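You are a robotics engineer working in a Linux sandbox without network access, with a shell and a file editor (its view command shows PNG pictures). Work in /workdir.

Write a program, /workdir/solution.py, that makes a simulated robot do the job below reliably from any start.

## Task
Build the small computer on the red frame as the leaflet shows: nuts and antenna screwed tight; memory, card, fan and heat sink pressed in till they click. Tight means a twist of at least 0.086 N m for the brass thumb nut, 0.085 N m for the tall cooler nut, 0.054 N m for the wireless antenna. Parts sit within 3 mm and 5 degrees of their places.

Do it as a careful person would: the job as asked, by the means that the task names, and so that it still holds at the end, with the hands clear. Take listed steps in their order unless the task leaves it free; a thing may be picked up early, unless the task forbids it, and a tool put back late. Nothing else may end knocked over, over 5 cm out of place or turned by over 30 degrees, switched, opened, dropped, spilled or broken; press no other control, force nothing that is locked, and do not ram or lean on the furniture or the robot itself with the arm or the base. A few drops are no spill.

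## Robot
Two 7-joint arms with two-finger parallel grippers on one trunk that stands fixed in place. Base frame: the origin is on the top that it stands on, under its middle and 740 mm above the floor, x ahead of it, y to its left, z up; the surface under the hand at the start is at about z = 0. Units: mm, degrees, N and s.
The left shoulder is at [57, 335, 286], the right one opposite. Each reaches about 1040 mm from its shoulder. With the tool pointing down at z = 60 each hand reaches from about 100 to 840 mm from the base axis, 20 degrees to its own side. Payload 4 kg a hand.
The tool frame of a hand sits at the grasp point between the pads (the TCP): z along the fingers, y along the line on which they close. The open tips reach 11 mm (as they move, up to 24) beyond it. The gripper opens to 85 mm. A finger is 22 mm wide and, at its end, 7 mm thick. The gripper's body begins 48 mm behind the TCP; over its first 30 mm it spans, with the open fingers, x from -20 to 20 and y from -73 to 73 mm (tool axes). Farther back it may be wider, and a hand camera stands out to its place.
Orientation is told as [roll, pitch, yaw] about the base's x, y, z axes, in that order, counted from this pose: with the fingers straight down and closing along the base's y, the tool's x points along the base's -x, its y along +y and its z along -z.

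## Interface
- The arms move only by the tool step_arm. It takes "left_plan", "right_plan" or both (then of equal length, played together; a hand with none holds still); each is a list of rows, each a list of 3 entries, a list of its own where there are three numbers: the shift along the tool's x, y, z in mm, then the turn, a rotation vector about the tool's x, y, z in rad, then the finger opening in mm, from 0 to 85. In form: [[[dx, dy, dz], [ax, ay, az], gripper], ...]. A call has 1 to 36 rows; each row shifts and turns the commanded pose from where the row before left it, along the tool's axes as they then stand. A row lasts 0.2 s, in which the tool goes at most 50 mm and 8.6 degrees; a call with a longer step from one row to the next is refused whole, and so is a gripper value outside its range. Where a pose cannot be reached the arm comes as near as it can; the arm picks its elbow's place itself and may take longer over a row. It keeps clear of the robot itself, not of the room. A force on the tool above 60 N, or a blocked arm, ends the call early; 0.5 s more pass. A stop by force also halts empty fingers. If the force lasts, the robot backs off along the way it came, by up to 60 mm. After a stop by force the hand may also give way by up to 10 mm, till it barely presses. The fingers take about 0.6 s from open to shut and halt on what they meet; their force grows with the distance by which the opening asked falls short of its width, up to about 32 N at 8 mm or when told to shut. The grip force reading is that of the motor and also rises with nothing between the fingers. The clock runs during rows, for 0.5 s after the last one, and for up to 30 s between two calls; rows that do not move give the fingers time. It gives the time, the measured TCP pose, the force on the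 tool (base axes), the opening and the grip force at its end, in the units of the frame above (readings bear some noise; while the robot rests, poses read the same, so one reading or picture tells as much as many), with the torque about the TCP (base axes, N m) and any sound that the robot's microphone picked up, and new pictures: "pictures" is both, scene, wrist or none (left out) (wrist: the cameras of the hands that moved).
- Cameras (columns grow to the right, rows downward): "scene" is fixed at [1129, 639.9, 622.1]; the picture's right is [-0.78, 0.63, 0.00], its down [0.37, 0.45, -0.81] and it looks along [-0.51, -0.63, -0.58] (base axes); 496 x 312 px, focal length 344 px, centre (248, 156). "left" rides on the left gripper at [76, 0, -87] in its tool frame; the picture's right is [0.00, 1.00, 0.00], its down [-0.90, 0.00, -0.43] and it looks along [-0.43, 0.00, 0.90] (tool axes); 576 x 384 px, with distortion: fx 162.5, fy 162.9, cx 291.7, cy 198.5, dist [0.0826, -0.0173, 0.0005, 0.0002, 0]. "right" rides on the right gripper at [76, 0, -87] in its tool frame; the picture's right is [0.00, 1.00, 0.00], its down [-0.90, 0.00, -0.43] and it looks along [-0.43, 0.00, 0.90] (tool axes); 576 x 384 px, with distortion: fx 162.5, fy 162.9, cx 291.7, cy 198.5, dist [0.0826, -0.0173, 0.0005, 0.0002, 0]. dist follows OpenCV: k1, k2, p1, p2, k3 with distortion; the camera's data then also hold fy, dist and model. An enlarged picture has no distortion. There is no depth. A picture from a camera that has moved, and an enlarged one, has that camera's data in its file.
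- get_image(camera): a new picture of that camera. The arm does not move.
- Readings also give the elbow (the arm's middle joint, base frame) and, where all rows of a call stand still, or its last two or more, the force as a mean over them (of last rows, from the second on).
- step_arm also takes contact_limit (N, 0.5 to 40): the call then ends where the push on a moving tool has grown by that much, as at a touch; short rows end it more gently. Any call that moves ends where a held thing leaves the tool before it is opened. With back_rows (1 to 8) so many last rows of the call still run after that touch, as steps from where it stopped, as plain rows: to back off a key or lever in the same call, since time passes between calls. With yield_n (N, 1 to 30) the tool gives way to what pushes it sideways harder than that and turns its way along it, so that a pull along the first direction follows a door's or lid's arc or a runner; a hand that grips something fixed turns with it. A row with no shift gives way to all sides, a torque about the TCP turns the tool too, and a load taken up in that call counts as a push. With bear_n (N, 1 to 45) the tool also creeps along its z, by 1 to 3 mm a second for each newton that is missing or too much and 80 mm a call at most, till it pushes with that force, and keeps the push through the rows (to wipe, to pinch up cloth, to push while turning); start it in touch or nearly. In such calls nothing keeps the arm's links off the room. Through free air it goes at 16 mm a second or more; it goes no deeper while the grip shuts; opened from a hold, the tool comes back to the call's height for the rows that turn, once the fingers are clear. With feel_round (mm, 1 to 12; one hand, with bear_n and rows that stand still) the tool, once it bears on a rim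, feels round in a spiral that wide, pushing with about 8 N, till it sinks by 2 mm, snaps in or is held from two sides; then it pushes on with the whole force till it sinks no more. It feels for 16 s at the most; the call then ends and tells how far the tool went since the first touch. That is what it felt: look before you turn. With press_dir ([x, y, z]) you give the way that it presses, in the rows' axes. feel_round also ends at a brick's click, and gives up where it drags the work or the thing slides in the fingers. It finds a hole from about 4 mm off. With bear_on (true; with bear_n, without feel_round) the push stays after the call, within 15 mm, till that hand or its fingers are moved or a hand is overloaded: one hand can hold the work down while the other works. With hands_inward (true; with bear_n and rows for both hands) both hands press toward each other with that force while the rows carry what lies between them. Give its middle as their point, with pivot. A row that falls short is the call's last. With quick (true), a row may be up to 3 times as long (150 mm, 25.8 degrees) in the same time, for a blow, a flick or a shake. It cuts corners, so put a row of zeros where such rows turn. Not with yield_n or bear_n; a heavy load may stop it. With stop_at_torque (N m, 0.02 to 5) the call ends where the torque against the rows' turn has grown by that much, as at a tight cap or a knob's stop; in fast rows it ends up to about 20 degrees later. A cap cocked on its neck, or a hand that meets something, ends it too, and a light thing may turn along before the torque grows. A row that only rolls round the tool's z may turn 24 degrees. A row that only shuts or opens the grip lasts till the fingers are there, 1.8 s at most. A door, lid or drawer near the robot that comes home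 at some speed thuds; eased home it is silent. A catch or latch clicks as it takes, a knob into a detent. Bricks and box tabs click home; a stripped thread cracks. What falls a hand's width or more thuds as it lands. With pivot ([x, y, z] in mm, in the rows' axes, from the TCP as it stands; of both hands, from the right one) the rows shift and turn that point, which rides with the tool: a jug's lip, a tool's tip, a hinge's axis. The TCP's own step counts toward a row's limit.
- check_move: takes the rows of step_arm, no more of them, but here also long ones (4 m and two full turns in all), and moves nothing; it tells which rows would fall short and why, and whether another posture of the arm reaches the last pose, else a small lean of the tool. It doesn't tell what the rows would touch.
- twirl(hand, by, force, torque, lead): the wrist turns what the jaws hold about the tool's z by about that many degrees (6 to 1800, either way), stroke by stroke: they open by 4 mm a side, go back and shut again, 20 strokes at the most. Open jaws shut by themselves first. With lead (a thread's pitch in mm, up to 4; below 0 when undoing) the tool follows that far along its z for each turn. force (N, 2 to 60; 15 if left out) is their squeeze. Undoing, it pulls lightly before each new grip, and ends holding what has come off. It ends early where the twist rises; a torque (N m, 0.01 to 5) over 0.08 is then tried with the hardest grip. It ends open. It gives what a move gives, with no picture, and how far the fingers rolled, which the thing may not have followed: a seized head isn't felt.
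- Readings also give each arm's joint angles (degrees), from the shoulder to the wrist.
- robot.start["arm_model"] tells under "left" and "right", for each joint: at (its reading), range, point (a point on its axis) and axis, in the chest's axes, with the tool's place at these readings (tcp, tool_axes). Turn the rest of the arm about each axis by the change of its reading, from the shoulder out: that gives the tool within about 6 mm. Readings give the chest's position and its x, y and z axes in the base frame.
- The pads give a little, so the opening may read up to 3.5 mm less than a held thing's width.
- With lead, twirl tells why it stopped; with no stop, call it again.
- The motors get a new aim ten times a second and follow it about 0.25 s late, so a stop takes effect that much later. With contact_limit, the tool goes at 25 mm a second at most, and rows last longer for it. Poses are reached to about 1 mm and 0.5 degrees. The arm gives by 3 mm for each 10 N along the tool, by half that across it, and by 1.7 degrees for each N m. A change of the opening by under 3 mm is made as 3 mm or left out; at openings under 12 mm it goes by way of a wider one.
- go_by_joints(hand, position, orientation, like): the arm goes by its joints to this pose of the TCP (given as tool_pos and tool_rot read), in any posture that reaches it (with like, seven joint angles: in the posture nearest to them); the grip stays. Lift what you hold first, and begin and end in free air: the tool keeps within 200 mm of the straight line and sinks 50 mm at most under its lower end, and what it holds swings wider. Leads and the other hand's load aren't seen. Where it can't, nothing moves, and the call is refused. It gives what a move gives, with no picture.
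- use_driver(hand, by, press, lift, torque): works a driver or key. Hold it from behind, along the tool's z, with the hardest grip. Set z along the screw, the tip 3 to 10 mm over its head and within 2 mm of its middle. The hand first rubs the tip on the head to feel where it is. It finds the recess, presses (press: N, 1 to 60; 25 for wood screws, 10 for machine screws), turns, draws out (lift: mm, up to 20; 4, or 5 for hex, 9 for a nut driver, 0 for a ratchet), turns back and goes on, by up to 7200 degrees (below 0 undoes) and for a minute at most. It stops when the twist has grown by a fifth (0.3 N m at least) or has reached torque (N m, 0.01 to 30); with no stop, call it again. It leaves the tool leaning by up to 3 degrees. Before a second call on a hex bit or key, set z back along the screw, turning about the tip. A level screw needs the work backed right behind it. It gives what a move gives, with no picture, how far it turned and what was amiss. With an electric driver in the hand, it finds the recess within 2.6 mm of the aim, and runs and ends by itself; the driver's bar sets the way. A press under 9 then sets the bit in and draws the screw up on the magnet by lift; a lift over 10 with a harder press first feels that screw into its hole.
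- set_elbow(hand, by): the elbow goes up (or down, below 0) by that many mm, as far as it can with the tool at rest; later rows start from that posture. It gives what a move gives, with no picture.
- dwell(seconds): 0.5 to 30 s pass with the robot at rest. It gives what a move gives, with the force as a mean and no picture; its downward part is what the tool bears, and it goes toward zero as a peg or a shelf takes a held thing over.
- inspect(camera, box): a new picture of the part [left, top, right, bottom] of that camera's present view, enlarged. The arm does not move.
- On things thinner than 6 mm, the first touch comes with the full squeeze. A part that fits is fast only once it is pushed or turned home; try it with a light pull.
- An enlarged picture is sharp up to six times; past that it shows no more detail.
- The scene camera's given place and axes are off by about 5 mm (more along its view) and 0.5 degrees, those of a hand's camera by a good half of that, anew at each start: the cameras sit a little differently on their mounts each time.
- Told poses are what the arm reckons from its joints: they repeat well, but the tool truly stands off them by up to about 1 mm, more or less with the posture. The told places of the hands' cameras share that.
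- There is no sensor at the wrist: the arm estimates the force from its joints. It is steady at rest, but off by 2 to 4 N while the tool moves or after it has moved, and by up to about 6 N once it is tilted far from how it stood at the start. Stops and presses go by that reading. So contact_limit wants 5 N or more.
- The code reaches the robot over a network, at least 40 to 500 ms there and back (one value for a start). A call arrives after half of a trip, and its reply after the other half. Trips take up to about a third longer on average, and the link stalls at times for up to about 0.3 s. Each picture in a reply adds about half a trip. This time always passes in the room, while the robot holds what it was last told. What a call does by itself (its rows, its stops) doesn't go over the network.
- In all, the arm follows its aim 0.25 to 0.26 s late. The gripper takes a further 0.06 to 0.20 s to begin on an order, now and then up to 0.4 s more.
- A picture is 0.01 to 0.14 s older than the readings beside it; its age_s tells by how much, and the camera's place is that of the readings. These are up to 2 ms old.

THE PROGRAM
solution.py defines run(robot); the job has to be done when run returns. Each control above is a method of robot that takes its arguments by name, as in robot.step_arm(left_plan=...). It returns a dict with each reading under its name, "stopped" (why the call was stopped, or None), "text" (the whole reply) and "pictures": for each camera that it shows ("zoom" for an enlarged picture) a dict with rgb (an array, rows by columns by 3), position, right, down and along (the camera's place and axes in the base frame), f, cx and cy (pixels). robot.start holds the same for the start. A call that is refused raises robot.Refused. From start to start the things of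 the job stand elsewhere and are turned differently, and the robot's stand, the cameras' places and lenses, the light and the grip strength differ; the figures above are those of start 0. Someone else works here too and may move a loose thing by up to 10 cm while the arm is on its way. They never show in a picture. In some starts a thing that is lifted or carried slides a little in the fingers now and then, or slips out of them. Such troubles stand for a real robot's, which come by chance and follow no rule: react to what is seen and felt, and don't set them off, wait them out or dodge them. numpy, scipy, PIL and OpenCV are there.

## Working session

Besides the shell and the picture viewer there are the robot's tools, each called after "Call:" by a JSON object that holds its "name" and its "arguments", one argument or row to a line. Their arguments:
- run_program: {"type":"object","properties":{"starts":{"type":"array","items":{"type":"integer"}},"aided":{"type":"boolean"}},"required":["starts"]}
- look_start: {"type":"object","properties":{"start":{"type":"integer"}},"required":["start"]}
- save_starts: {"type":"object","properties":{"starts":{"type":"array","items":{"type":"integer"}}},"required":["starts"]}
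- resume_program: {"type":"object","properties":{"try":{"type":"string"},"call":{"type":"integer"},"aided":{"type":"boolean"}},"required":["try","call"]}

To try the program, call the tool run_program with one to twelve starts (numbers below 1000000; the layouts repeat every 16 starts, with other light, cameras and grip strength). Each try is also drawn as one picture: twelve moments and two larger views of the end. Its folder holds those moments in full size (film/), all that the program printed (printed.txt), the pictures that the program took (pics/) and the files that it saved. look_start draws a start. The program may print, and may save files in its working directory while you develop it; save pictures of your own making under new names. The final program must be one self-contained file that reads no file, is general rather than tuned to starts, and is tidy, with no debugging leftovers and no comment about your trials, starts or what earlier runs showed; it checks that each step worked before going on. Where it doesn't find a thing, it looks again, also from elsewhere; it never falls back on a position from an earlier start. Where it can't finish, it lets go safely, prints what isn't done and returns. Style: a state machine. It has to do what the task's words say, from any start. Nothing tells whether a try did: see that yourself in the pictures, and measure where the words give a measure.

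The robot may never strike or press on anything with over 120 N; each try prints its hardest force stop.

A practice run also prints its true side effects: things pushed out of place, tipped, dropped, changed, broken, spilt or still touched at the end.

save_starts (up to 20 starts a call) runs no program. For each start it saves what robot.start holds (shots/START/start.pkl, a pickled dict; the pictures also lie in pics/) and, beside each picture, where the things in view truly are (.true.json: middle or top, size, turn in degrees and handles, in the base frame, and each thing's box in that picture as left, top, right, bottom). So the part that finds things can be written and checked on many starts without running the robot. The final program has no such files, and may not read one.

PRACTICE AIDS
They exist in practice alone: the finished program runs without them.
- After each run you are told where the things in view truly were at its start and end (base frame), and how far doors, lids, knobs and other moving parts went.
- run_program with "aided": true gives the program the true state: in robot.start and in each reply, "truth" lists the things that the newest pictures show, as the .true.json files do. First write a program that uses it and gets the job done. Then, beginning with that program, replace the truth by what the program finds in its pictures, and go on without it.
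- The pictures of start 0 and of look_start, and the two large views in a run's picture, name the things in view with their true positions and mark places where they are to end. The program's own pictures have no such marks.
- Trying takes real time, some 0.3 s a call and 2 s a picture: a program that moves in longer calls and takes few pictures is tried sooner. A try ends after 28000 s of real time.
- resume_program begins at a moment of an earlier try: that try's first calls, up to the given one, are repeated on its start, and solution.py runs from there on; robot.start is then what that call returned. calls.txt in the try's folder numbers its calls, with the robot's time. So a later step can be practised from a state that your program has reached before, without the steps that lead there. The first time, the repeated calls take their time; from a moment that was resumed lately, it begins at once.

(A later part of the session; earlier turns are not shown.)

```bash
cd /workdir && cat src/c_view.py src/d_tint.py
```

```text
# --------------------------------------------------------------------------
# Pictures, and fitting shapes to them.
# --------------------------------------------------------------------------

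class View:
    """One picture with its camera; for a hand's camera also the hand's pose and opening."""

    def __init__(self, picture, mount=np.eye(4), tool=None, opening=85.0):
        self.rgb = picture['rgb']
        self.height, self.width = self.rgb.shape[:2]
        self.focal = np.array([picture['f'], picture.get('fy', picture['f'])])
        self.centre = np.array([picture['cx'], picture['cy']]) - 0.5
        self.bend = np.asarray(picture.get('dist', np.zeros(5)), float)
        self.told = axes_pose(picture['position'], picture['down'], picture['along'])
        self.pose = self.told @ mount
        self.tool, self.opening = tool, opening
        self.eye = self.pose[:3, 3]

    @cached_property
    def smooth(self):
        return smoothed(self.rgb)

    @cached_property
    def hsv(self):
        return cv2.split(cv2.cvtColor(cv2.GaussianBlur(self.rgb, (0, 0), 0.8), cv2.COLOR_RGB2HSV_FULL))

    @cached_property
    def edges(self):
        return edge_map(smoothed(self.rgb))

    def project(self, points, pose=None):
        pose = self.pose if pose is None else pose
        x, y, z = pose[:3, :3].T.astype(points.dtype) @ points.reshape(-1, 3).T - (pose[:3, 3] @ pose[:3, :3]).astype(points.dtype)[:, None]
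        flat = np.array([x, y]) / np.maximum(z, 1)
        if self.bend.any():
            square = np.minimum((flat ** 2).sum(0), 4)
            flat = flat * (1 + self.bend[0] * square + self.bend[1] * square ** 2)
        flat *= self.focal[:, None].astype(flat.dtype)
        flat += self.centre[:, None].astype(flat.dtype)
        return flat.T.reshape(*points.shape[:-1], 2)

    def on_level(self, pixels, z):
        """Where the lines of sight through these pixels meet the level z."""
        flat = bent = (np.asarray(pixels, float) - self.centre) / self.focal
        for _ in range(8 * self.bend.any()):
            square = np.minimum((flat ** 2).sum(-1, keepdims=True), 4.0)
            flat = bent / (1 + self.bend[0] * square + self.bend[1] * square ** 2)
        rays = np.concatenate([flat, np.ones_like(flat[..., :1])], -1) @ self.pose[:3, :3].T
        return self.eye + rays * (z - self.eye[2]) / np.minimum(rays[..., 2:], -1e-3)

    def scale(self, point):
        """Pixels per mm at a point."""
        return self.focal[0] / max((point - self.eye) @ self.pose[:3, 2], 20.0)

    def holds(self, pixels, border=3):
        u, v = pixels[..., 0], pixels[..., 1]
        return (u > border) & (v > border) & (u < self.width - 1 - border) & (v < self.height - 1 - border)

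    def frames(self, points, border=3):
        return self.holds(self.project(points), border)

    def sees(self, points, others=(), fingers=True):
        """Which points lie in the picture with neither the hand nor the other things in front."""
        clear = self.frames(points)
        if self.tool is not None and fingers:
            clear[clear] = ~piercing(self.tool, np.vstack(finger_solids(self.opening)), points[clear], self.eye, -0.8)
        for shape, pose in others:
            clear[clear] = ~piercing(pose, shape.solids, points[clear], self.eye, -0.3)
        return clear

    def soft_maps(self, tints, blur):
        """The maps of these colours, one under the other, and that of the edges, blurred by so many pixels and
        shrunk to suit; also the factor by which they are shrunk."""
        shrink = 2 ** int(np.log2(max(blur / 1.1, 1)))

        def soft(image, sigma):
            small = cv2.resize(image, None, fx=1 / shrink, fy=1 / shrink, interpolation=cv2.INTER_AREA)
            return cv2.GaussianBlur(small, (0, 0), max(sigma / shrink, 0.3))

        return np.vstack([soft(tint_map(self.hsv, name), 0.6 * blur) for name in tints]), soft(self.edges, blur), shrink


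def smoothed(rgb):
    return cv2.GaussianBlur(rgb.astype(np.float32), (0, 0), 0.8)


def sample(image, pixels):
    """Interpolated values of an image at pixels given in an array of any shape."""
    rows = np.ascontiguousarray(pixels, np.float32).reshape(len(pixels), -1, 2)
    values = [cv2.remap(image, part, None, cv2.INTER_LINEAR, borderMode=cv2.BORDER_REPLICATE)
              for part in np.array_split(rows, len(rows) // 30000 + 1)]
    return np.concatenate(values).reshape(*pixels.shape[:-1], *image.shape[2:])


def visible_edges(shape, pose, view, others=(), fingers=True):
    """The edge points in sight (in the shape's frame), their pixels and the edges' normals in the picture."""
    points, tangents = shape.edges(carry(inverse(pose), view.eye))
    placed = carry(pose, points)
    keep = view.sees(placed, others, fingers)
    keep[keep] = ~piercing(pose, shape.solids, placed[keep], view.eye)
    pixels = view.project(placed[keep])
    along = unit(view.project(carry(pose, points[keep] + 0.1 * tangents[keep])) - pixels)
    return points[keep], pixels, along[:, ::-1] * (1, -1)


def edge_profiles(view, pixels, normals, reach):
    """The steps in colour along each normal, at every half pixel: their offsets, sizes and clearness."""
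    offsets = np.arange(-np.ceil(reach) - 1.5, np.ceil(reach) + 1.6, 0.5)
    along = normals[:, ::-1] * (1, -1)
    spots = (pixels[:, None, None] + offsets[None, :, None, None] * normals[:, None, None]
             + np.array([-1.5, 0, 1.5])[None, None, :, None] * along[:, None, None])
    colours = sample(view.smooth, spots).mean(2)
    size = np.linalg.norm(colours[:, 2:] - colours[:, :-2], axis=2)
    return offsets[1:-1], size, np.tanh(size / (7 + 0.07 * colours[:, 1:-1].mean(2)))


def match_edges(view, pixels, normals, reach):
    """For each point, how far along its normal the likeliest edge lies, and how clear that edge is."""
    offsets, size, clear = edge_profiles(view, pixels, normals, reach)
    before, here, after = size[:, :-2], size[:, 1:-1], size[:, 2:]
    peak = (here >= before) & (here > after)
    merit = peak * clear[:, 1:-1] * here ** 0.3 * np.exp(-(offsets[1:-1] / reach) ** 2)
    rows, best = np.arange(len(pixels)), merit.argmax(1)
    a, b, c = before[rows, best], here[rows, best], after[rows, best]
    fine = np.clip(0.25 * (a - c) / np.minimum(a - 2 * b + c, -1e-6), -0.5, 0.5)
    return offsets[1:-1][best] + fine, clear[:, 1:-1][rows, best] * peak[rows, best]


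@dataclass
class Sighting:
    """A shape in a picture. place(x) gives the shape's pose and the camera's pose for the unknowns x."""
    shape: Shape
    view: View
    place: object
    others: tuple = ()
    fingers: bool = True


def adjust(sightings, sigma, reaches):
    """Moves the unknowns (prior: zero, give or take sigma) till the shapes' edges lie on the pictures' edges.

    Returns the unknowns and the share of the visible edges that found support.
    """
    sigma = np.asarray(sigma, float)
    x, support = np.zeros(len(sigma)), 0.0
    for reach in reaches:
        slopes, misses, weights, limits = [], [], [], []
        for item in sightings:
            pose, camera = item.place(x)
            seen_as = item.view.pose @ inverse(camera) @ pose
            points, pixels, normals = visible_edges(item.shape, seen_as, item.view, item.others, item.fingers)
            if len(points) < 4:
                continue
            limit = max(1.5, reach * item.view.scale(carry(seen_as, points.mean(0))))
            miss, weight = match_edges(item.view, pixels, normals, limit)
            moved = [item.place(x + 0.01 * axis) for axis in np.eye(len(x))]
            slopes.append(np.column_stack([
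                ((item.view.project(carry(p, points), c) - pixels) * normals).sum(1) / 0.01 for p, c in moved]))
            misses.append(miss)
            weights.append(weight ** 2)
            limits.append(np.full(len(miss), limit))
        if not misses:
            return x, 0.0
        slope, miss, weight, limit = (np.concatenate(v) for v in (slopes, misses, weights, limits))
        step = np.zeros(len(x))
        for _ in range(6):
            trust = 0.3 * weight / (1 + ((miss - slope @ step) / (0.4 * limit)) ** 2) ** 2
            step = np.linalg.solve(slope.T @ (slope * trust[:, None]) + np.diag(sigma ** -2),
                                   slope.T @ (trust * miss) - x / sigma ** 2)
        x = x + step
        support = np.mean((np.abs(miss - slope @ step) < 0.8 * limit) & (weight > 0.15))
    return x, support


def fit(shape, pose, views, sigma, others=(), reaches=(2.0, 1.4, 1.0, 0.7, 0.5, 0.4), axes=np.eye(4)):
    """The pose near this one that suits the pictures best, and its share of supported edges; sigma counts along the axes."""
    local = inverse(axes) @ pose @ shift(shape.middle)

    def placed(x):
        return axes @ nudged(local, x) @ shift(-shape.middle)

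    x, support = adjust([Sighting(shape, view, lambda x, view=view: (placed(x), view.pose), others) for view in views], sigma, reaches)
    return placed(x), support


# --------------------------------------------------------------------------
# Searching pictures for a shape, by its colours and its edges.
# --------------------------------------------------------------------------

# Each colour: its hue and the width round it, the ramp of its saturation and that of its brightness.
TINTS = {
    'red': (5, 9, (0.5, 0.62), (0.1, 0.2)),
    'mat': (202, 10, (0.2, 0.33), (0.15, 0.25)),
    'wood': (34, 6, (0.25, 0.38), (0.15, 0.25)),
    'green': (138, 32, (0.15, 0.35), (0.04, 0.1)),
    'brass': (39, 8, (0.6, 0.74), (0.1, 0.2)),
    'olive': (108, 62, (0.2, 0.33), (0.06, 0.12)),
    'orange': (22, 6, (0.5, 0.68), (0.35, 0.5)),
    'copper': (24, 22, (0.02, 0.15), (0.05, 0.15)),
    'purple': (270, 20, (0.25, 0.45), (0.08, 0.16)),
    'teal': (180, 12, (0.6, 0.8), (0.08, 0.15)),
    'blue': (222, 12, (0.58, 0.75), (0.04, 0.1)),
    'pale': (0, 180, (0.33, 0.2), (0.25, 0.4)),
    'grey': (0, 180, (0.3, 0.18), (0.0, 0.05)),
    'steel': (25, 25, (0.5, 0.36), (0.6, 0.45)),
    'black': (0, 180, (-1, 0), (0.38, 0.2)),
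    'glare': (58, 7, (0.06, 0.14), (0.9, 0.97)),
}
ALSO = {'brass': 'glare', 'olive': 'brass', 'steel': 'grey'}


def ramp(values, start, end):
    return np.clip((values - start) / (end - start), 0, 1)


@lru_cache(None)
def tint_tables(name):
    middle, width, saturations, values = TINTS[name]
    levels = np.arange(256) / 255
    tables = ramp(np.abs(wrapped(358.6 * levels - middle)), width + 6, width), ramp(levels, *saturations), ramp(levels, *values)
    return np.uint8(np.round(255 * np.array(tables)))


def tint_map(hsv, name):
    """A map, from 0 to 255, of how well each pixel shows this colour."""
    def both(a, b):
        return cv2.multiply(a, b, scale=1 / 255)

    if name == 'any':
        return np.full_like(hsv[0], 200)
    if name == 'ground':
        return cv2.max(both(tint_map(hsv, 'mat'), ~tint_map(hsv, 'blue')), both(tint_map(hsv, 'wood'), ~tint_map(hsv, 'brass')))
    hue, saturation, value = map(cv2.LUT, hsv, tint_tables(name))
    tint = both(both(hue, saturation), value)
    return cv2.max(tint, tint_map(hsv, ALSO[name])) if name in ALSO else tint


def edge_map(rgb):
    """Thin edges as vectors: their length (up to 1000) tells how clear an edge is, their angle is twice that of its normal."""
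    across, down = (cv2.Sobel(rgb, cv2.CV_32F, *order, scale=1 / 8) for order in ((1, 0), (0, 1)))
    total = np.ones((1, 3), np.float32)
    doubled = cv2.transform(across * across - down * down, total), cv2.transform(2 * across * down, total)
    square, angle = cv2.cartToPolar(*doubled)
    pixels, normals = np.dstack(np.indices(square.shape, np.float32)[::-1]), np.dstack([np.cos(angle / 2), np.sin(angle / 2)])
    crest = (square >= sample(square, pixels + normals)) & (square >= sample(square, pixels - normals))
    clear = 1000 * crest * np.tanh(square / (4 + 0.022 * cv2.transform(rgb, total)) ** 2) / (square + 1e-6)
    return np.dstack([clear * part for part in doubled]).astype(np.int16)


SIGHTS = unit([(np.cos(2.4 * k) * np.sqrt(1 - z * z), np.sin(2.4 * k) * np.sqrt(1 - z * z), z)
               for k, z in enumerate(np.linspace(-1, 1, 260))])
SAMPLES = 48


def spread(chosen, weights=None):
    """The numbers of SAMPLES items, evenly drawn from the chosen ones (from all, if none is chosen)."""
    numbers = np.flatnonzero(chosen | ~chosen.any())
    total = np.cumsum(np.ones(len(numbers)) if weights is None else weights[numbers])
    return numbers[np.searchsorted(total, (np.arange(SAMPLES) + 0.5) / SAMPLES * total[-1])]


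@lru_cache(None)
def aspect(shape, number):
    """What shows of a shape along one line of sight: spots and their colours, edge points and their
    directions, points of the outline and the ways out from them."""
    eye, here = shape.middle + (200 + shape.radius) * SIGHTS[number], np.eye(4)
    colours = np.array([shape.palette.index(name) for name in shape.tints])
    order = np.argsort(colours, kind='stable')
    spots, colours = shape.spots[order], colours[order]
    shown = ~piercing(here, shape.solids, spots, eye)
    # A small patch of its own colour tells more than its size alone would say.
    painted = spread(shown, (np.bincount(colours, shown)[colours] + 1) ** -0.5)
    points, tangents = (values[::1 + len(shape.points) // 400] for values in shape.edges(eye))
    shown = ~piercing(here, shape.solids, points, eye)
    rims, ways = np.vstack([points, points]), unit(np.cross(np.vstack([tangents, -tangents]), SIGHTS[number]))
    outside = np.tile(shown, 2)
    for out in (1.5, 4):
        outside[outside] = ~piercing(here, shape.solids, eye + 3 * (rims + out * ways - eye)[outside], eye)
    edge, rim = spread(shown), spread(outside)
    return np.float32([spots[painted], points[edge], tangents[edge], rims[rim], ways[rim]]), colours[painted]


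def nearness(view, others, over):
    """A map of how far from the camera the hand or one of the other things is, where one shows and stands over that level."""
    depth = np.full((view.height, view.width), 10000, np.int16)
    corners = [carry(pose, shape.corners) for shape, pose in others]
    corners += [carry(view.tool, box_corners(box)) for box in np.vstack(finger_solids(view.opening))] if view.tool is not None else []
    boxes = np.vstack([np.zeros((0, 3)), *corners]).reshape(-1, 8, 3)
    boxes = boxes[(boxes[..., 2].max(1) > over) & (((boxes - view.eye) @ view.pose[:3, 2]).min(1) > 5)]
    distances, pixels = np.linalg.norm(boxes.mean(1) - view.eye, axis=1), view.project(boxes).round().astype(np.int32)
    for box in np.argsort(-distances):
        cv2.fillConvexPoly(depth, cv2.convexHull(np.ascontiguousarray(pixels[box])), int(distances[box]))
    return depth


class Likeness:
    """Scores many poses of a shape at once, from 0 to 1, by how well its colours and edges show in the views.

    Other things hide it if they stand over the given level, unless they are that far behind it.
    """

    def __init__(self, shape, views, others=(), behind=1e3, over=-1.0, ground='ground'):
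        self.shape, self.views, self.behind = shape, views, behind
        self.tints = shape.palette + (ground,)
        self.depths = [nearness(view, others, over) for view in views]
        self.maps = {}

    def soft_maps(self, view, blur):
        blur = 0.7 * 1.5 ** max(round(np.log(blur / 0.7) / np.log(1.5)), 0)
        if self.maps.get(view, (None,))[0] != blur:
            self.maps[view] = blur, *view.soft_maps(self.tints, blur)
        return self.maps[view]

    def chosen(self, middles, most):
        """For each view, the numbers of the places for which it is among the best."""
        faults = []
        for view, depth in zip(self.views, self.depths):
            pixels, distances = view.project(middles), np.linalg.norm(middles - view.eye, axis=1)
            inset = np.minimum(pixels, (view.width, view.height) - pixels).min(1) * distances / view.focal[0] / self.shape.radius
            hidden = sample(depth, pixels) < distances + self.behind
            faults.append(np.where(inset > -0.9, distances + 150 * np.clip(0.8 - inset, 0, 2) + 150 * hidden, np.inf))
        worst = np.sort(faults, axis=0)[:most][-1]
        return [np.flatnonzero(np.isfinite(fault) & (fault <= worst)) for fault in faults]

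    def __call__(self, poses, blur, stride=1, most=5):
        if len(poses) > 1500 * stride:
            return np.concatenate([self(part, blur, stride, most) for part in np.array_split(poses, len(poses) // (1200 * stride) + 1)])
        shape, tints = self.shape, len(self.shape.palette)
        sums, counts = np.zeros((2, tints + 2, len(poses)))
        middles = poses[:, :3, :3] @ shape.middle + poses[:, :3, 3]
        for view, depth, inside in zip(self.views, self.depths, self.chosen(middles, most)):
            if not len(inside):
                continue
            axes, origins = np.float32(poses[inside, :3, :3].transpose(0, 2, 1)), np.float32(poses[inside, None, :3, 3])
            sights = np.einsum('nij,nj->ni', axes, view.eye - middles[inside])
            numbers, rows = np.unique(np.float32(sights).dot(SIGHTS.T.astype(np.float32)).argmax(1), return_inverse=True)
            places, colours = (np.array(column) for column in zip(*(aspect(shape, number) for number in numbers)))
            spots, points, tangents, rims, ways = places[..., ::stride, :].swapaxes(0, 1)
            places = np.hstack([spots, rims + (1.5 + blur) * ways, points, points + tangents])[rows] @ axes + origins
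            pixels = view.project(places).reshape(len(inside), 4, -1, 2).swapaxes(0, 1)
            shown = view.holds(pixels[:3]) & (np.stack([sample(depth, part) for part in pixels[:3]])
                                              > np.linalg.norm(sights, axis=1)[:, None] + self.behind)
            width, tint_maps, edges, shrink = self.soft_maps(view, blur * view.focal[0] / np.linalg.norm(sights, axis=1).mean())
            u, v = np.moveaxis(pixels[3] - pixels[2], -1, 0)
            pixels = (pixels[:3] + 0.5) / shrink - 0.5
            found, colours = sample(edges, pixels[2]), colours[rows, ::stride]
            along = (found[..., 0] * (v * v - u * u) - found[..., 1] * (2 * u * v)) / (u * u + v * v + 1e-9)
            pixels[0, ..., 1] += len(edges) * colours
            pixels[1, ..., 1] += len(edges) * tints
            painted = sample(tint_maps, pixels[0]) / np.float32(255)
            terms = [(painted, shown[0] & (colours == k)) for k in range(tints)]
            terms += [(sample(tint_maps, pixels[1]) / np.float32(255), shown[1]), (np.clip(along * (width / 400), 0, 1), shown[2])]
            for k, (values, valid) in enumerate(terms):
                sums[k, inside] += np.einsum('ij,ij->i', values, valid) * stride
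                counts[k, inside] += np.count_nonzero(valid, axis=1) * stride
        logs = np.log(0.08 + 0.92 * (sums + 0.3) / (counts + 1))
        colour = ((logs * counts)[:tints].sum(0) - 12) / (counts[:tints].sum(0) + 6)
        self.terms = np.exp([colour, logs[-2], logs[-1]]).T
        return np.exp(0.45 * colour + 0.25 * logs[-2] + 0.3 * logs[-1]) * (1 - 0.5 * np.exp(-counts[-1] / 20))


def jolted(poses, steps, middle):
    """Each pose turned about the thing's middle and shifted by its step."""
    out = poses.copy()
    out[:, :3, :3] = Rotation.from_rotvec(steps[:, 3:], degrees=True).as_matrix() @ poses[:, :3, :3]
    out[:, :3, 3] += steps[:, :3] + (poses[:, :3, :3] - out[:, :3, :3]) @ middle
    return out


def climb(likeness, poses, sigma, blurs, cost=None, tries=80):
    """Improves each pose by trying ever smaller jolts; returns the poses and their scores, the best first."""
    chance, shape = np.random.default_rng(0), likeness.shape
    for blur in blurs:
        steps = chance.normal(size=(len(poses), tries, 6)) * sigma * blur / blurs[0]
        steps *= chance.uniform(0.2, 1, (len(poses), tries, 1)) * (chance.random(steps.shape) < 0.7)
        steps[:, 0] = 0
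        trials = jolted(np.repeat(poses, tries, 0), steps.reshape(-1, 6), shape.middle)
        scores = (likeness(trials, blur) - (cost(trials) if cost else 0)).reshape(len(poses), tries)
        poses, scores = trials[scores.argmax(1) + tries * np.arange(len(poses))], scores.max(1)
    order = np.argsort(-scores)
    return poses[order], scores[order]


def distinct(poses, scores, shape, distance, places=6, each=4):
    """The best poses that are unlike each other: a few at each of a few places."""
    order = np.argsort(-scores)
    middles, axes, kept = (poses[:, :3, :3] @ shape.middle + poses[:, :3, 3])[order], poses[order, :3, :3], []
    free = np.ones(len(order), bool)
    while free.any() and len(kept) < places * each:
        first = free.argmax()
        kept.append(first)
        away = np.linalg.norm(middles - middles[first], axis=1)
        free &= (away > distance) | ((axes * axes[first]).sum((1, 2)) < 1 + 2 * np.cos(np.radians(25)))
        if (away[kept] < 2 * distance).sum() >= each:
            free &= away > 2 * distance
    return poses[order[kept]]


def likely_places(likeness, grid, level, blur):
    """The points of the grid over which, at that level, most views show the shape's colours and not the ground."""
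    shows, seen, tops = np.zeros(len(grid)), np.zeros(len(grid)), grid + level * Z
    for view, depth, inside in zip(likeness.views, likeness.depths, likeness.chosen(tops, 5)):
        if len(inside):
            pixels, distances = view.project(tops[inside]), np.linalg.norm(tops[inside] - view.eye, axis=1)
            clear = view.holds(pixels) & (sample(depth, pixels) > distances + likeness.behind)
            _, maps, edges, shrink = likeness.soft_maps(view, blur * view.focal[0] / distances.mean())
            maps = maps.reshape(-1, *edges.shape[:2]) / np.float32(255)
            ground = maps[-1] * (likeness.tints[-1] != 'any')
            shows[inside] += clear * sample(np.minimum(maps[:-1].sum(0), 1 - ground), (pixels + 0.5) / shrink - 0.5)
            seen[inside] += clear
    shares = shows / (seen + 0.5)
    return grid[np.argsort(-shares)[:min((shares > 0.3).sum(), 700)]]


def sweep_views(likeness, stances, region, levels, turns):
    """Likely poses of a thing that rests in one of these stances, on one of these levels, anywhere in the region."""
    shape = likeness.shape
    pitch = float(np.clip(np.sqrt(shape.radius * np.ptp(shape.bounds, axis=0).min()) / 4.5, 2.5, 12))
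    grid = np.stack(np.meshgrid(*(np.arange(low, high + pitch, pitch) for low, high in region), [0.0]), -1).reshape(-1, 3)
    poses = []
    for stance, level in itertools.product(stances, levels):
        rested = shape.rested(shift(-carry(stance, shape.middle)) @ stance, level)
        whole = 360 / turns if abs(stance[2, 2]) > 0.9 else 360
        yawed = [turn(Z, yaw) @ rested for yaw in np.arange(0, whole, min(np.degrees(1.4 * pitch / shape.radius), 24))]
        places = likely_places(likeness, grid, shape.heights(rested)[1], 0.6 * pitch)
        batch = np.tile(yawed, (len(places), 1, 1))
        batch[:, :3, 3] += np.repeat(places, len(yawed), 0)
        if len(batch):
            poses.append(batch[np.argsort(-likeness(batch, 0.6 * pitch, stride=4, most=3))[:600]])
    if not poses:
        return np.zeros((0, 4, 4)), np.zeros(0)
    poses = np.concatenate(poses)
    scores = likeness(poses, 0.5 * pitch)

    def afloat(trials):
        lowest = (trials[:, 2, :3] @ box_corners(shape.bounds).T).min(1) + trials[:, 2, 3]
        return 0.02 * (np.maximum(min(levels) - 5 - lowest, 0) + np.maximum(lowest - max(levels) - 4, 0))

    spin, blurs = np.degrees(pitch / shape.radius), np.geomspace(0.5 * pitch, 0.7, 8)
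    sigma = 0.7 * np.array([pitch, pitch, pitch, 1.5 * spin, 1.5 * spin, spin])
    poses, scores = climb(likeness, distinct(poses, scores, shape, 2 * pitch, 6, 3), sigma, blurs[:3], afloat, 50)
    return climb(likeness, distinct(poses, scores, shape, 2 * pitch, 4, 2), sigma * blurs[3] / blurs[0], blurs[3:], afloat, 60)
```

```bash
cd /workdir && cat src/e_arm.py src/f_kinds.py
```

```text
# --------------------------------------------------------------------------
# The arms.
# --------------------------------------------------------------------------

class Trouble(Exception):
    """A step didn't work out."""


class Dropped(Trouble):
    """The held thing is no longer between the fingers."""


class Arm:
    """One arm with its gripper and its camera."""

    UPPER, FORE, WRIST = 420.8, 314.4, 309.5    # shoulder to elbow, elbow to wrist, wrist to TCP
    REACH = 728.0                               # shoulder to wrist, with the elbow still a little bent
    GIVE = 0.3                                  # mm for each newton along the tool

    def __init__(self, robot, name):
        self.robot, self.name = robot, name
        self.side = 1 if name == 'left' else -1
        start = robot.start
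        self.shoulder = np.add(start['chest position'], start['arm_model'][name]['point'][1])
        self.heard = []
        self.note(start)
        self.resync()
        self.asked = 85.0
        self.load = self.grasp = None
        self.lens = View(start['pictures'][name])
        self.told_mount = inverse(self.pose) @ self.lens.told
        self.mount_error = np.eye(4)
        self.rest_pose = self.posed((430, 470 * self.side, 330), -Z, -70 * self.side)

    # -- readings

    def note(self, reply):
        position, angles = reply[self.name + '_tool_pos'], reply[self.name + '_tool_rot']
        self.pose = shift(position)
        self.pose[:3, :3] = Rotation.from_euler('xyz', angles, degrees=True).as_matrix() @ DOWNWARD[:3, :3]
        self.opening = reply[self.name + '_grip_width']
        self.force = np.array(reply[self.name + '_force'])
        self.roll = self.side * reply[self.name + '_joint angles'][6]
        self.time, self.said = reply['time'], reply['text']
        self.heard += re.findall(r'heard: (.*)', self.said)

    def resync(self):
        self.aim, self.samples = self.pose, 1

    # -- reach

    def limbs(self, poses):
        """Where the elbow, held up, and the wrist are."""
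        wrist = poses[..., :3, 3] - self.WRIST * poses[..., :3, 2]
        stretch = np.linalg.norm(wrist - self.shoulder, axis=-1, keepdims=True)
        way = (wrist - self.shoulder) / stretch
        along = np.minimum((stretch ** 2 + self.FORE ** 2 - self.UPPER ** 2) / (2 * stretch), self.FORE)
        return wrist - along * way + np.sqrt(np.maximum(self.FORE ** 2 - along ** 2, 0)) * unit(Z - way[..., 2:] * way), wrist

    def posture(self, poses):
        """The wrist's distance from the shoulder and the angles of its three joints; at a roll of 0 the camera is outermost."""
        elbow, wrist = self.limbs(poses)
        forearm, axis = unit(wrist - elbow), poses[..., :3, 2]
        hinge = unit(np.cross(forearm, axis))
        return (np.linalg.norm(wrist - self.shoulder, axis=-1), angle_about(forearm, unit(np.cross(Z, wrist - self.shoulder)), hinge),
                angle_between(forearm, axis), angle_about(axis, hinge, -poses[..., :3, 1]))

    def effort(self, poses, lift=0.0):
        """How awkward these poses are; infinite where the arm can't take them or rise from them by the lift."""
        stretch, twist, bend, roll = self.posture(raised(poses, lift))
        elbow, wrist = self.limbs(poses)
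        able = ((stretch > 265) & (stretch <= self.REACH) & (np.abs(twist) < 110) & (bend > 18) & (bend < 110) & (np.abs(roll) < 150)
                & (self.side * wrist[..., 1] > -290) & (self.side * poses[..., 1, 3] > -380))
        excess = [(stretch - 700) / 40, (np.abs(roll) - 100) / 50, (40 - bend) / 25, (np.abs(twist) - 70) / 40]
        return np.where(able, (np.maximum(excess, 0) ** 2).sum(0), np.inf)

    def posed(self, position, axis, roll):
        pose = axes_pose(position, np.cross(axis, np.subtract(position, self.shoulder)), axis)
        return pose @ turn(Z, roll - self.posture(pose)[3])

    def within_reach(self, pose, limit=REACH - 2):
        """The pose, leaning outward about the TCP as far as is needed to reach it."""
        leans = np.arange(0, 50, 0.5)[:, None] * unit(np.cross(pose[:3, 3] - self.shoulder, Z))
        wrists = pose[:3, 3] - self.WRIST * Rotation.from_rotvec(leans, degrees=True).apply(pose[:3, 2].copy())
        return nudged(pose, np.r_[0, 0, 0, leans[np.maximum(np.linalg.norm(wrists - self.shoulder, axis=1), limit).argmin()]])

    def sweep(self, start, end):
        """Poses from start to end, along which the hand rolls the way that its last joint allows."""
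        first, last = self.posture(start)[3], self.posture(end)[3]
        first -= 360 * round((first - self.roll) / 360)
        count = 1 + int(max(abs(last - first) / 16, apart(start, end)[0] / 45, angle_between(start[:3, 2], end[:3, 2]) / 12))
        poses = []
        for share in np.arange(1, count) / count:
            between = start + share * (end - start)
            poses.append(self.within_reach(self.posed(between[:3, 3], unit(between[:3, 2]), first + share * (last - first))))
        return poses + [end]

    # -- moves

    def rows(self, poses, step):
        """Rows through the poses; a number among them is the fingers' opening from there on."""
        rows, here = [], self.aim
        for goal in poses:
            if np.ndim(goal) == 0:
                self.asked = float(goal)
                continue
            distance, angle = apart(here, goal)
            count = int(np.ceil(max(distance / step, angle / 8.4) - 1e-4))
            stride = gap(here, goal) / max(count, 1)
            for _ in range(count):
                axes = here[:3, :3].T
                rows.append([(axes @ stride[:3]).tolist(), np.radians(axes @ stride[3:]).tolist(), self.asked])
                here = nudged(here, stride)
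        return rows

    def rest_rows(self, count):
        return [[[0, 0, 0], [0, 0, 0], self.asked]] * count

    def roll_rows(self, degrees, advance=0.0):
        count = max(1, int(np.ceil(abs(degrees) / 23.5)))
        return [[[0, 0, advance / count], [0, 0, np.radians(degrees / count)], self.asked]] * count

    def play(self, rows, **options):
        """Runs rows; returns why they were cut short, or None."""
        for first in range(0, len(rows), 36):
            reply = self.robot.step_arm(**{self.name + '_plan': rows[first:first + 36]}, **options)
            self.note(reply)
            if reply['stopped']:
                self.resync()
                if 'left the tool' in reply['stopped']:
                    raise Dropped('it slipped out of the fingers')
                return reply['stopped']
        return None

    def move(self, *poses, step=46.0, rest=0, **options):
        """Goes through the poses in straight lines; returns why it was cut short, or None."""
        stopped = self.play(self.rows(poses, step) + self.rest_rows(rest), **options)
        distance, angle = apart(self.pose, poses[-1])
        if stopped or distance > 3 or angle > 2:
            self.resync()
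        else:
            # The rows count from the commanded pose, which the readings show only to within the joints' play.
            self.samples = min(self.samples + 1, 3)
            self.aim = nudged(poses[-1], gap(poses[-1], self.pose) / self.samples)
        return stopped

    def go(self, *poses, **options):
        """A move through free air, which has to arrive."""
        stopped = self.move(*poses, **options)
        if not stopped and 3 < apart(self.pose, poses[-1])[0] < 30:
            stopped = self.move(poses[-1], step=15, rest=2)
        distance, angle = apart(self.pose, poses[-1])
        if stopped or distance > 6 or angle > 4:
            raise Trouble(f'the {self.name} arm did not arrive ({stopped or "out of reach"})')

    def creep(self, goal):
        """Goes slowly till it arrives or touches something; returns the way that is left."""
        for limit in (7, 10):
            if not self.move(goal, step=4.5, contact_limit=limit) or apart(self.pose, goal)[0] < 1.5:
                break
        return apart(self.pose, goal)[0]

    def bear(self, force, rows=8, **options):
        """Presses straight down."""
        stopped = self.play(self.rest_rows(rows), bear_n=force, press_dir=(-self.pose[2, :3]).tolist(), **options)
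        self.resync()
        if not stopped:
            self.aim = raised(self.pose, -self.GIVE * force)

    def ease(self):
        """Takes the push off."""
        self.move(self.pose, step=3)

    def grip(self, opening):
        self.asked = float(np.clip(opening, 0, 85))
        self.play(self.rest_rows(3))

    def twirl(self, **options):
        reply = self.robot.twirl(hand=self.name, **options)
        self.note(reply)
        self.resync()
        self.asked = min(self.opening, 85.0)
        return reply['stopped']

    def unwind(self):
        """Goes by the joints to a plain posture, elbow up, at the arm's own side."""
        goal = self.posed((450, 400 * self.side, 320), -Z, 90 * self.side)
        angles = Rotation.from_matrix(goal[:3, :3] @ DOWNWARD[:3, :3]).as_euler('xyz', degrees=True)
        like = [-self.side * heading(goal[:3, 3] - self.shoulder), 10, 0, 90, 0, 80, 90]
        try:
            self.note(self.robot.go_by_joints(hand=self.name, position=goal[:3, 3].tolist(), orientation=angles.tolist(), like=like))
            self.resync()
        except self.robot.Refused:
            self.go(*self.sweep(self.aim, goal))

    # -- pictures

    def view_of(self, picture):
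        view = View(picture, self.mount_error, opening=self.opening)
        view.tool = view.told @ inverse(self.told_mount)
        return view

    def look(self, box):
        return self.view_of(self.robot.inspect(camera=self.name, box=[round(v) for v in box])['pictures']['zoom'])

    def look_at(self, points, margin=10.0):
        """An enlarged picture that takes in these points."""
        camera = self.pose @ self.told_mount @ self.mount_error
        pixels = self.lens.project(np.atleast_2d(points), camera)
        size = np.array([self.lens.width, self.lens.height])
        spare = margin * self.lens.focal[0] / np.linalg.norm(np.mean(np.atleast_2d(points), 0) - camera[:3, 3])
        low, high = np.clip(pixels.min(0) - spare, 0, size), np.clip(pixels.max(0) + spare, 0, size)
        half = size * np.clip(((high - low) / size).max(), 1 / 6, 0.8) / 2
        middle = np.clip((low + high) / 2, half, size - half)
        return self.look([*(middle - half), *(middle + half)])


# --------------------------------------------------------------------------
# The parts, the ways to hold them, and the leaflet's steps.
# --------------------------------------------------------------------------

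UPRIGHT = np.eye(4)
ON_SIDES = (turn(X, 90), turn(X, -90), turn(Y, 90), turn(Y, -90))
UPSIDE_DOWN = turn(X, 180)


@dataclass
class Grips:
    """Poses of the tool in a part's frame, with the widths that they span and how poor a hold each gives."""
    poses: np.ndarray
    widths: np.ndarray
    costs: np.ndarray

    def __getitem__(self, chosen):
        chosen = np.atleast_1d(chosen)
        return Grips(self.poses[chosen], self.widths[chosen], self.costs[chosen])

    def __len__(self):
        return len(self.poses)


def slack(width, extra=8.0):
    """The opening with which the fingers pass by a part of this width."""
    return float(np.clip(width + extra, 14, 85))


@dataclass
class Pinch:
    """Two opposite faces of a box on a part, and places between them for the finger tips."""
    axis: int
    box: tuple
    tips: tuple
    step: float = 5.0

    def grips(self, shape):
        low, high = np.transpose(self.box)
        closing, width = np.eye(3)[self.axis], high[self.axis] - low[self.axis]
        first = np.eye(3)[(self.axis + 1) % 3]
        tips = list(self.tips)
        tips.insert(self.axis, [(low + high)[self.axis] / 2])
        poses = np.array([axes_pose(tip, closing, carry(turn(closing, angle), first)) @ shift(0, 0, -tip_reach(width))
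                          for tip in itertools.product(*tips) for angle in np.arange(0, 360, self.step)])

        size = np.delete(high - low, self.axis)
        counts = np.insert(np.clip(size // 1.5, 8, 40).astype(int), self.axis, 1)
        face = list(itertools.product(*(np.linspace(a, b, 2 * count + 1)[1::2] for a, b, count in zip(low, high, counts))))
        x, _, z = np.moveaxis(carry(inverse(poses), face), -1, 0)
        covered = (np.abs(x) < 11) & (np.abs(z - tip_reach(width) + 19) < 18.2)
        share = np.minimum(covered.mean(1) * size.prod() / min(0.8 * size.prod(), 15 * min(size.min(), 18)), 1)
        poses, share = poses[share > 0.45], share[share > 0.45]

        hand = np.vstack([points for points, _ in hand_skin(width + 1, width + 1)])
        free = ~within(carry(poses, hand), shape.solids)
        free &= ~within(carry(inverse(poses), shape.points[::3]), hand_solids(slack(width))[6:], 3)
        poses, share = poses[free], share[free]
        costs = 5 * (1 - share) ** 2 + np.abs(carry(inverse(poses), shape.middle)[:, 0]) / 25
        return np.concatenate([poses, poses @ turn(Z, 180)]), np.full(2 * len(poses), width), np.tile(costs, 2)


@dataclass(eq=False)
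class Kind:
    name: str
    shape: Shape
    turns: int                          # in so many places round its z it looks the same; 0: in all
    pinches: tuple
    rests: tuple = (UPRIGHT,)           # the stances in which it stays where it is put down
    levels: tuple = (MAT_TOP / 2,)      # about how high its foot may be at the start
    holder: Shape = None                # what it stands in or on at the start
    topples: bool = False               # whether it is likely to be found lying

    @cached_property
    def grips(self):
        return Grips(*(np.concatenate(column) for column in zip(*(pinch.grips(self.shape) for pinch in self.pinches))))

    @property
    def stances(self):
        """All the ways in which it can lie."""
        sides = {0: ON_SIDES[:1], 1: ON_SIDES, 2: ON_SIDES[::2], 4: ON_SIDES[:1]}[self.turns]
        return (UPRIGHT, UPSIDE_DOWN) + sides

    def twins(self, pose, count=24):
        """The poses that can't be told from this one."""
        if self.turns:
            return np.array([pose @ turn(Z, 360 * k / self.turns) for k in range(self.turns)])
        return np.array([pose @ turn(Z, heading(pose[2]) + 360 * k / count) for k in range(count)])

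    def offset(self, pose, place):
        """How far a pose is from a place: sideways, upward, and in degrees."""
        step = carry(inverse(place), carry(pose, self.shape.middle * (1, 1, 0))) - self.shape.middle * (1, 1, 0)
        angle = min(apart(twin, place)[1] for twin in self.twins(pose)) if self.turns else angle_between(pose[:3, 2], place[:3, 2])
        return np.linalg.norm(step[:2]), step[2], angle


def barrel(radius, zs, tips):
    """The pinch across a round part."""
    return Pinch(1, ((-1, 1), (-radius, radius), zs), (np.arange(-4.5, 5, 1.5), tips))


LYING = (UPRIGHT, turn(Y, 90))
MOTHERBOARD = Kind('motherboard', BOARD, 1, (
    Pinch(1, (span(-2.5, 74), span(-74, 22), (1.6, 31.4)), ((0,), (11,))),), levels=(26,), holder=holder_shape(160, 130, 20, -20))
THUMB_NUT = Kind('brass thumb nut', thumb_nut_shape(), 0, (barrel(7.4, (4, 16), (3.5, 5, 6.5, 8, 9.5)),), LYING, (0, MAT_TOP), topples=True)
HEAT_SINK = Kind('heat sink', heat_sink_shape(), 2, tuple(
    Pinch(axis, ((-11, 11), (-11, 11), (0, 17)), ((-6, -3, 0, 3, 6), (3, 5, 7, 9, 11))) for axis in (0, 1)))
PROCESSOR = Kind('processor', processor_shape(), 1, tuple(
    Pinch(axis, ((-half, half), (-half, half), zs), ((0,), tips))
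    for axis in (0, 1) for half, zs, tips in ((17.5, (1.4, 6), (1.5, 2.5)), (20, (0, 1.4), (-3, 4)))),
    levels=(MAT_TOP / 2, 16), holder=holder_shape(30, 30, 10, -10))
COOLER = Kind('cooler', cooler_shape(), 2, (
    Pinch(1, ((-27, 27), (-27, 27), (0, 26)), ((-12, 0, 12), (6, 10, 14, 18))),
    Pinch(2, ((-27, 27), (-27, 27), (0, 26)), ((0,), (-10, 10)), 15)))
TALL_NUT = Kind('tall cooler nut', tall_nut_shape(), 0, (barrel(7, (20.3, 36), (12, 17, 22, 24.5, 27)),), LYING)
FAN = Kind('fan', fan_shape(), 4, (
    Pinch(1, ((-25, 25), (-25, 25), (0, 15)), ((-8, 0, 8), (2, 4, 6, 7.5, 9, 11, 13))),
    Pinch(2, ((-25, 25), (-25, 25), (0, 15)), ((-8, 8), (-14, 14)), 15)))
MEMORY = Kind('memory module', memory_shape(), 1, (
    Pinch(1, ((-66.5, 66.5), (-3.3, 3.3), (6, 37.2)), ((-15, 0, 15), (20, 23, 26))),
    Pinch(2, ((-64, 64), (-3, 3), (0, 37.2)), ((-45, -30, 0, 30, 45), (-2.5, 0, 2.5)))),
    ON_SIDES[:2], holder=holder_shape(143, 13, 12))
ANTENNA = Kind('antenna', antenna_shape(), 0, (barrel(6, (0, 31), (8, 12, 16, 20)),), LYING)
CARD = Kind('graphics card', card_shape(), 1, (
    Pinch(0, ((-8, 8), (-66, 66), (8, 60.7)), ((-12, 0, 12), (38, 44))),
    Pinch(2, ((-8, -2), (-41, 41), (0, 64)), ((-6, -3, 0, 4), (-32, 0, 32)))), ON_SIDES[2:], topples=True)
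DRIVE = Kind('drive', drive_shape(), 2, (
    Pinch(0, ((-3.3, 3.3), (-34.7, 34.7), (0, 99.8)), ((0,), (74, 80))),
    Pinch(1, ((-3.3, 3.3), (-34.7, 34.7), (0, 99.8)), ((-2.8, 0, 2.8), (30, 50, 74, 80)))),
    ON_SIDES[2:3], holder=holder_shape(15, 77, 14))
SUPPLY = Kind('power supply', supply_shape(), 2, (
    Pinch(1, ((-49.6, 49.6), (-27, 27), (0, 39.6)), ((-20, 0, 20), (12, 18, 26))),
    Pinch(2, ((-49.6, 49.6), (-27, 27), (0, 39.6)), ((-20, 0, 20), (-8, 8)), 15)))

# The big ones come first: what has been found is left out of the search for the rest.
KINDS = (MOTHERBOARD, SUPPLY, CARD, DRIVE, MEMORY, COOLER, FAN, PROCESSOR, HEAT_SINK, THUMB_NUT, TALL_NUT, ANTENNA)


@dataclass
class Thread:
    pitch: float
    torque: float       # asked of the wrist, somewhat over what counts as tight
    width: float        # where the fingers turn it
    tips: float         # how far over its seat the finger tips stay
    top: float          # where the stretch that they touch ends


@dataclass
class Step:
    kind: Kind
    host: Kind          # the part that takes it; None for the frame
    seat: tuple         # its place on the host
    mouth: float        # how far over its seat it first meets the host
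    rest: float = 0.0   # how far over its seat it stays before it is pressed or screwed home
    press_at: tuple = None
    thread: Thread = None


STEPS = (
    Step(MOTHERBOARD, None, (0, 0, BOARD_SEAT), 11.5),
    *(Step(THUMB_NUT, None, (x, y, BOARD_SEAT + 1.6), 9.5, 4.3, thread=Thread(0.7, 0.12, 14.8, 7.5, 16)) for x, y in POSTS[:2]),
    Step(HEAT_SINK, MOTHERBOARD, (36.2, -40, 1.9), 4.5, 1.0, press_at=(0, 0, 17)),
    Step(PROCESSOR, MOTHERBOARD, (-25, -5, 4.6), 3.0),
    Step(COOLER, MOTHERBOARD, (-25, -5, 10.5), 17.0),
    *(Step(TALL_NUT, MOTHERBOARD, (x, -5, 12.8), 13.5, 4.9, thread=Thread(0.7, 0.12, 14, 25.5, 36)) for x in (15, -65)),
    Step(FAN, COOLER, (0, 0, 22.0), 4.5, 1.0, press_at=(0, 0, 15)),
    *(Step(MEMORY, MOTHERBOARD, (-12.9, y, 2.0), 7.0, 2.5, press_at=(0, 0, 37.2)) for y in (45.9, 69.9)),
    Step(ANTENNA, MOTHERBOARD, (-30.3, -74.6, 31.6), 8.0, 3.7, thread=Thread(1.3, 0.082, 12, 14, 31)),
    Step(CARD, MOTHERBOARD, (67, -10, 2.0), 7.5, 1.2, press_at=(-5, 0, 64)),
    *(Step(DRIVE, None, (x, 147.6, PLATE_TOP), 22.0) for x in (81.8, 41.9)),
    Step(SUPPLY, None, (-40.1, 147.7, PLATE_TOP), 8.0),
)
```

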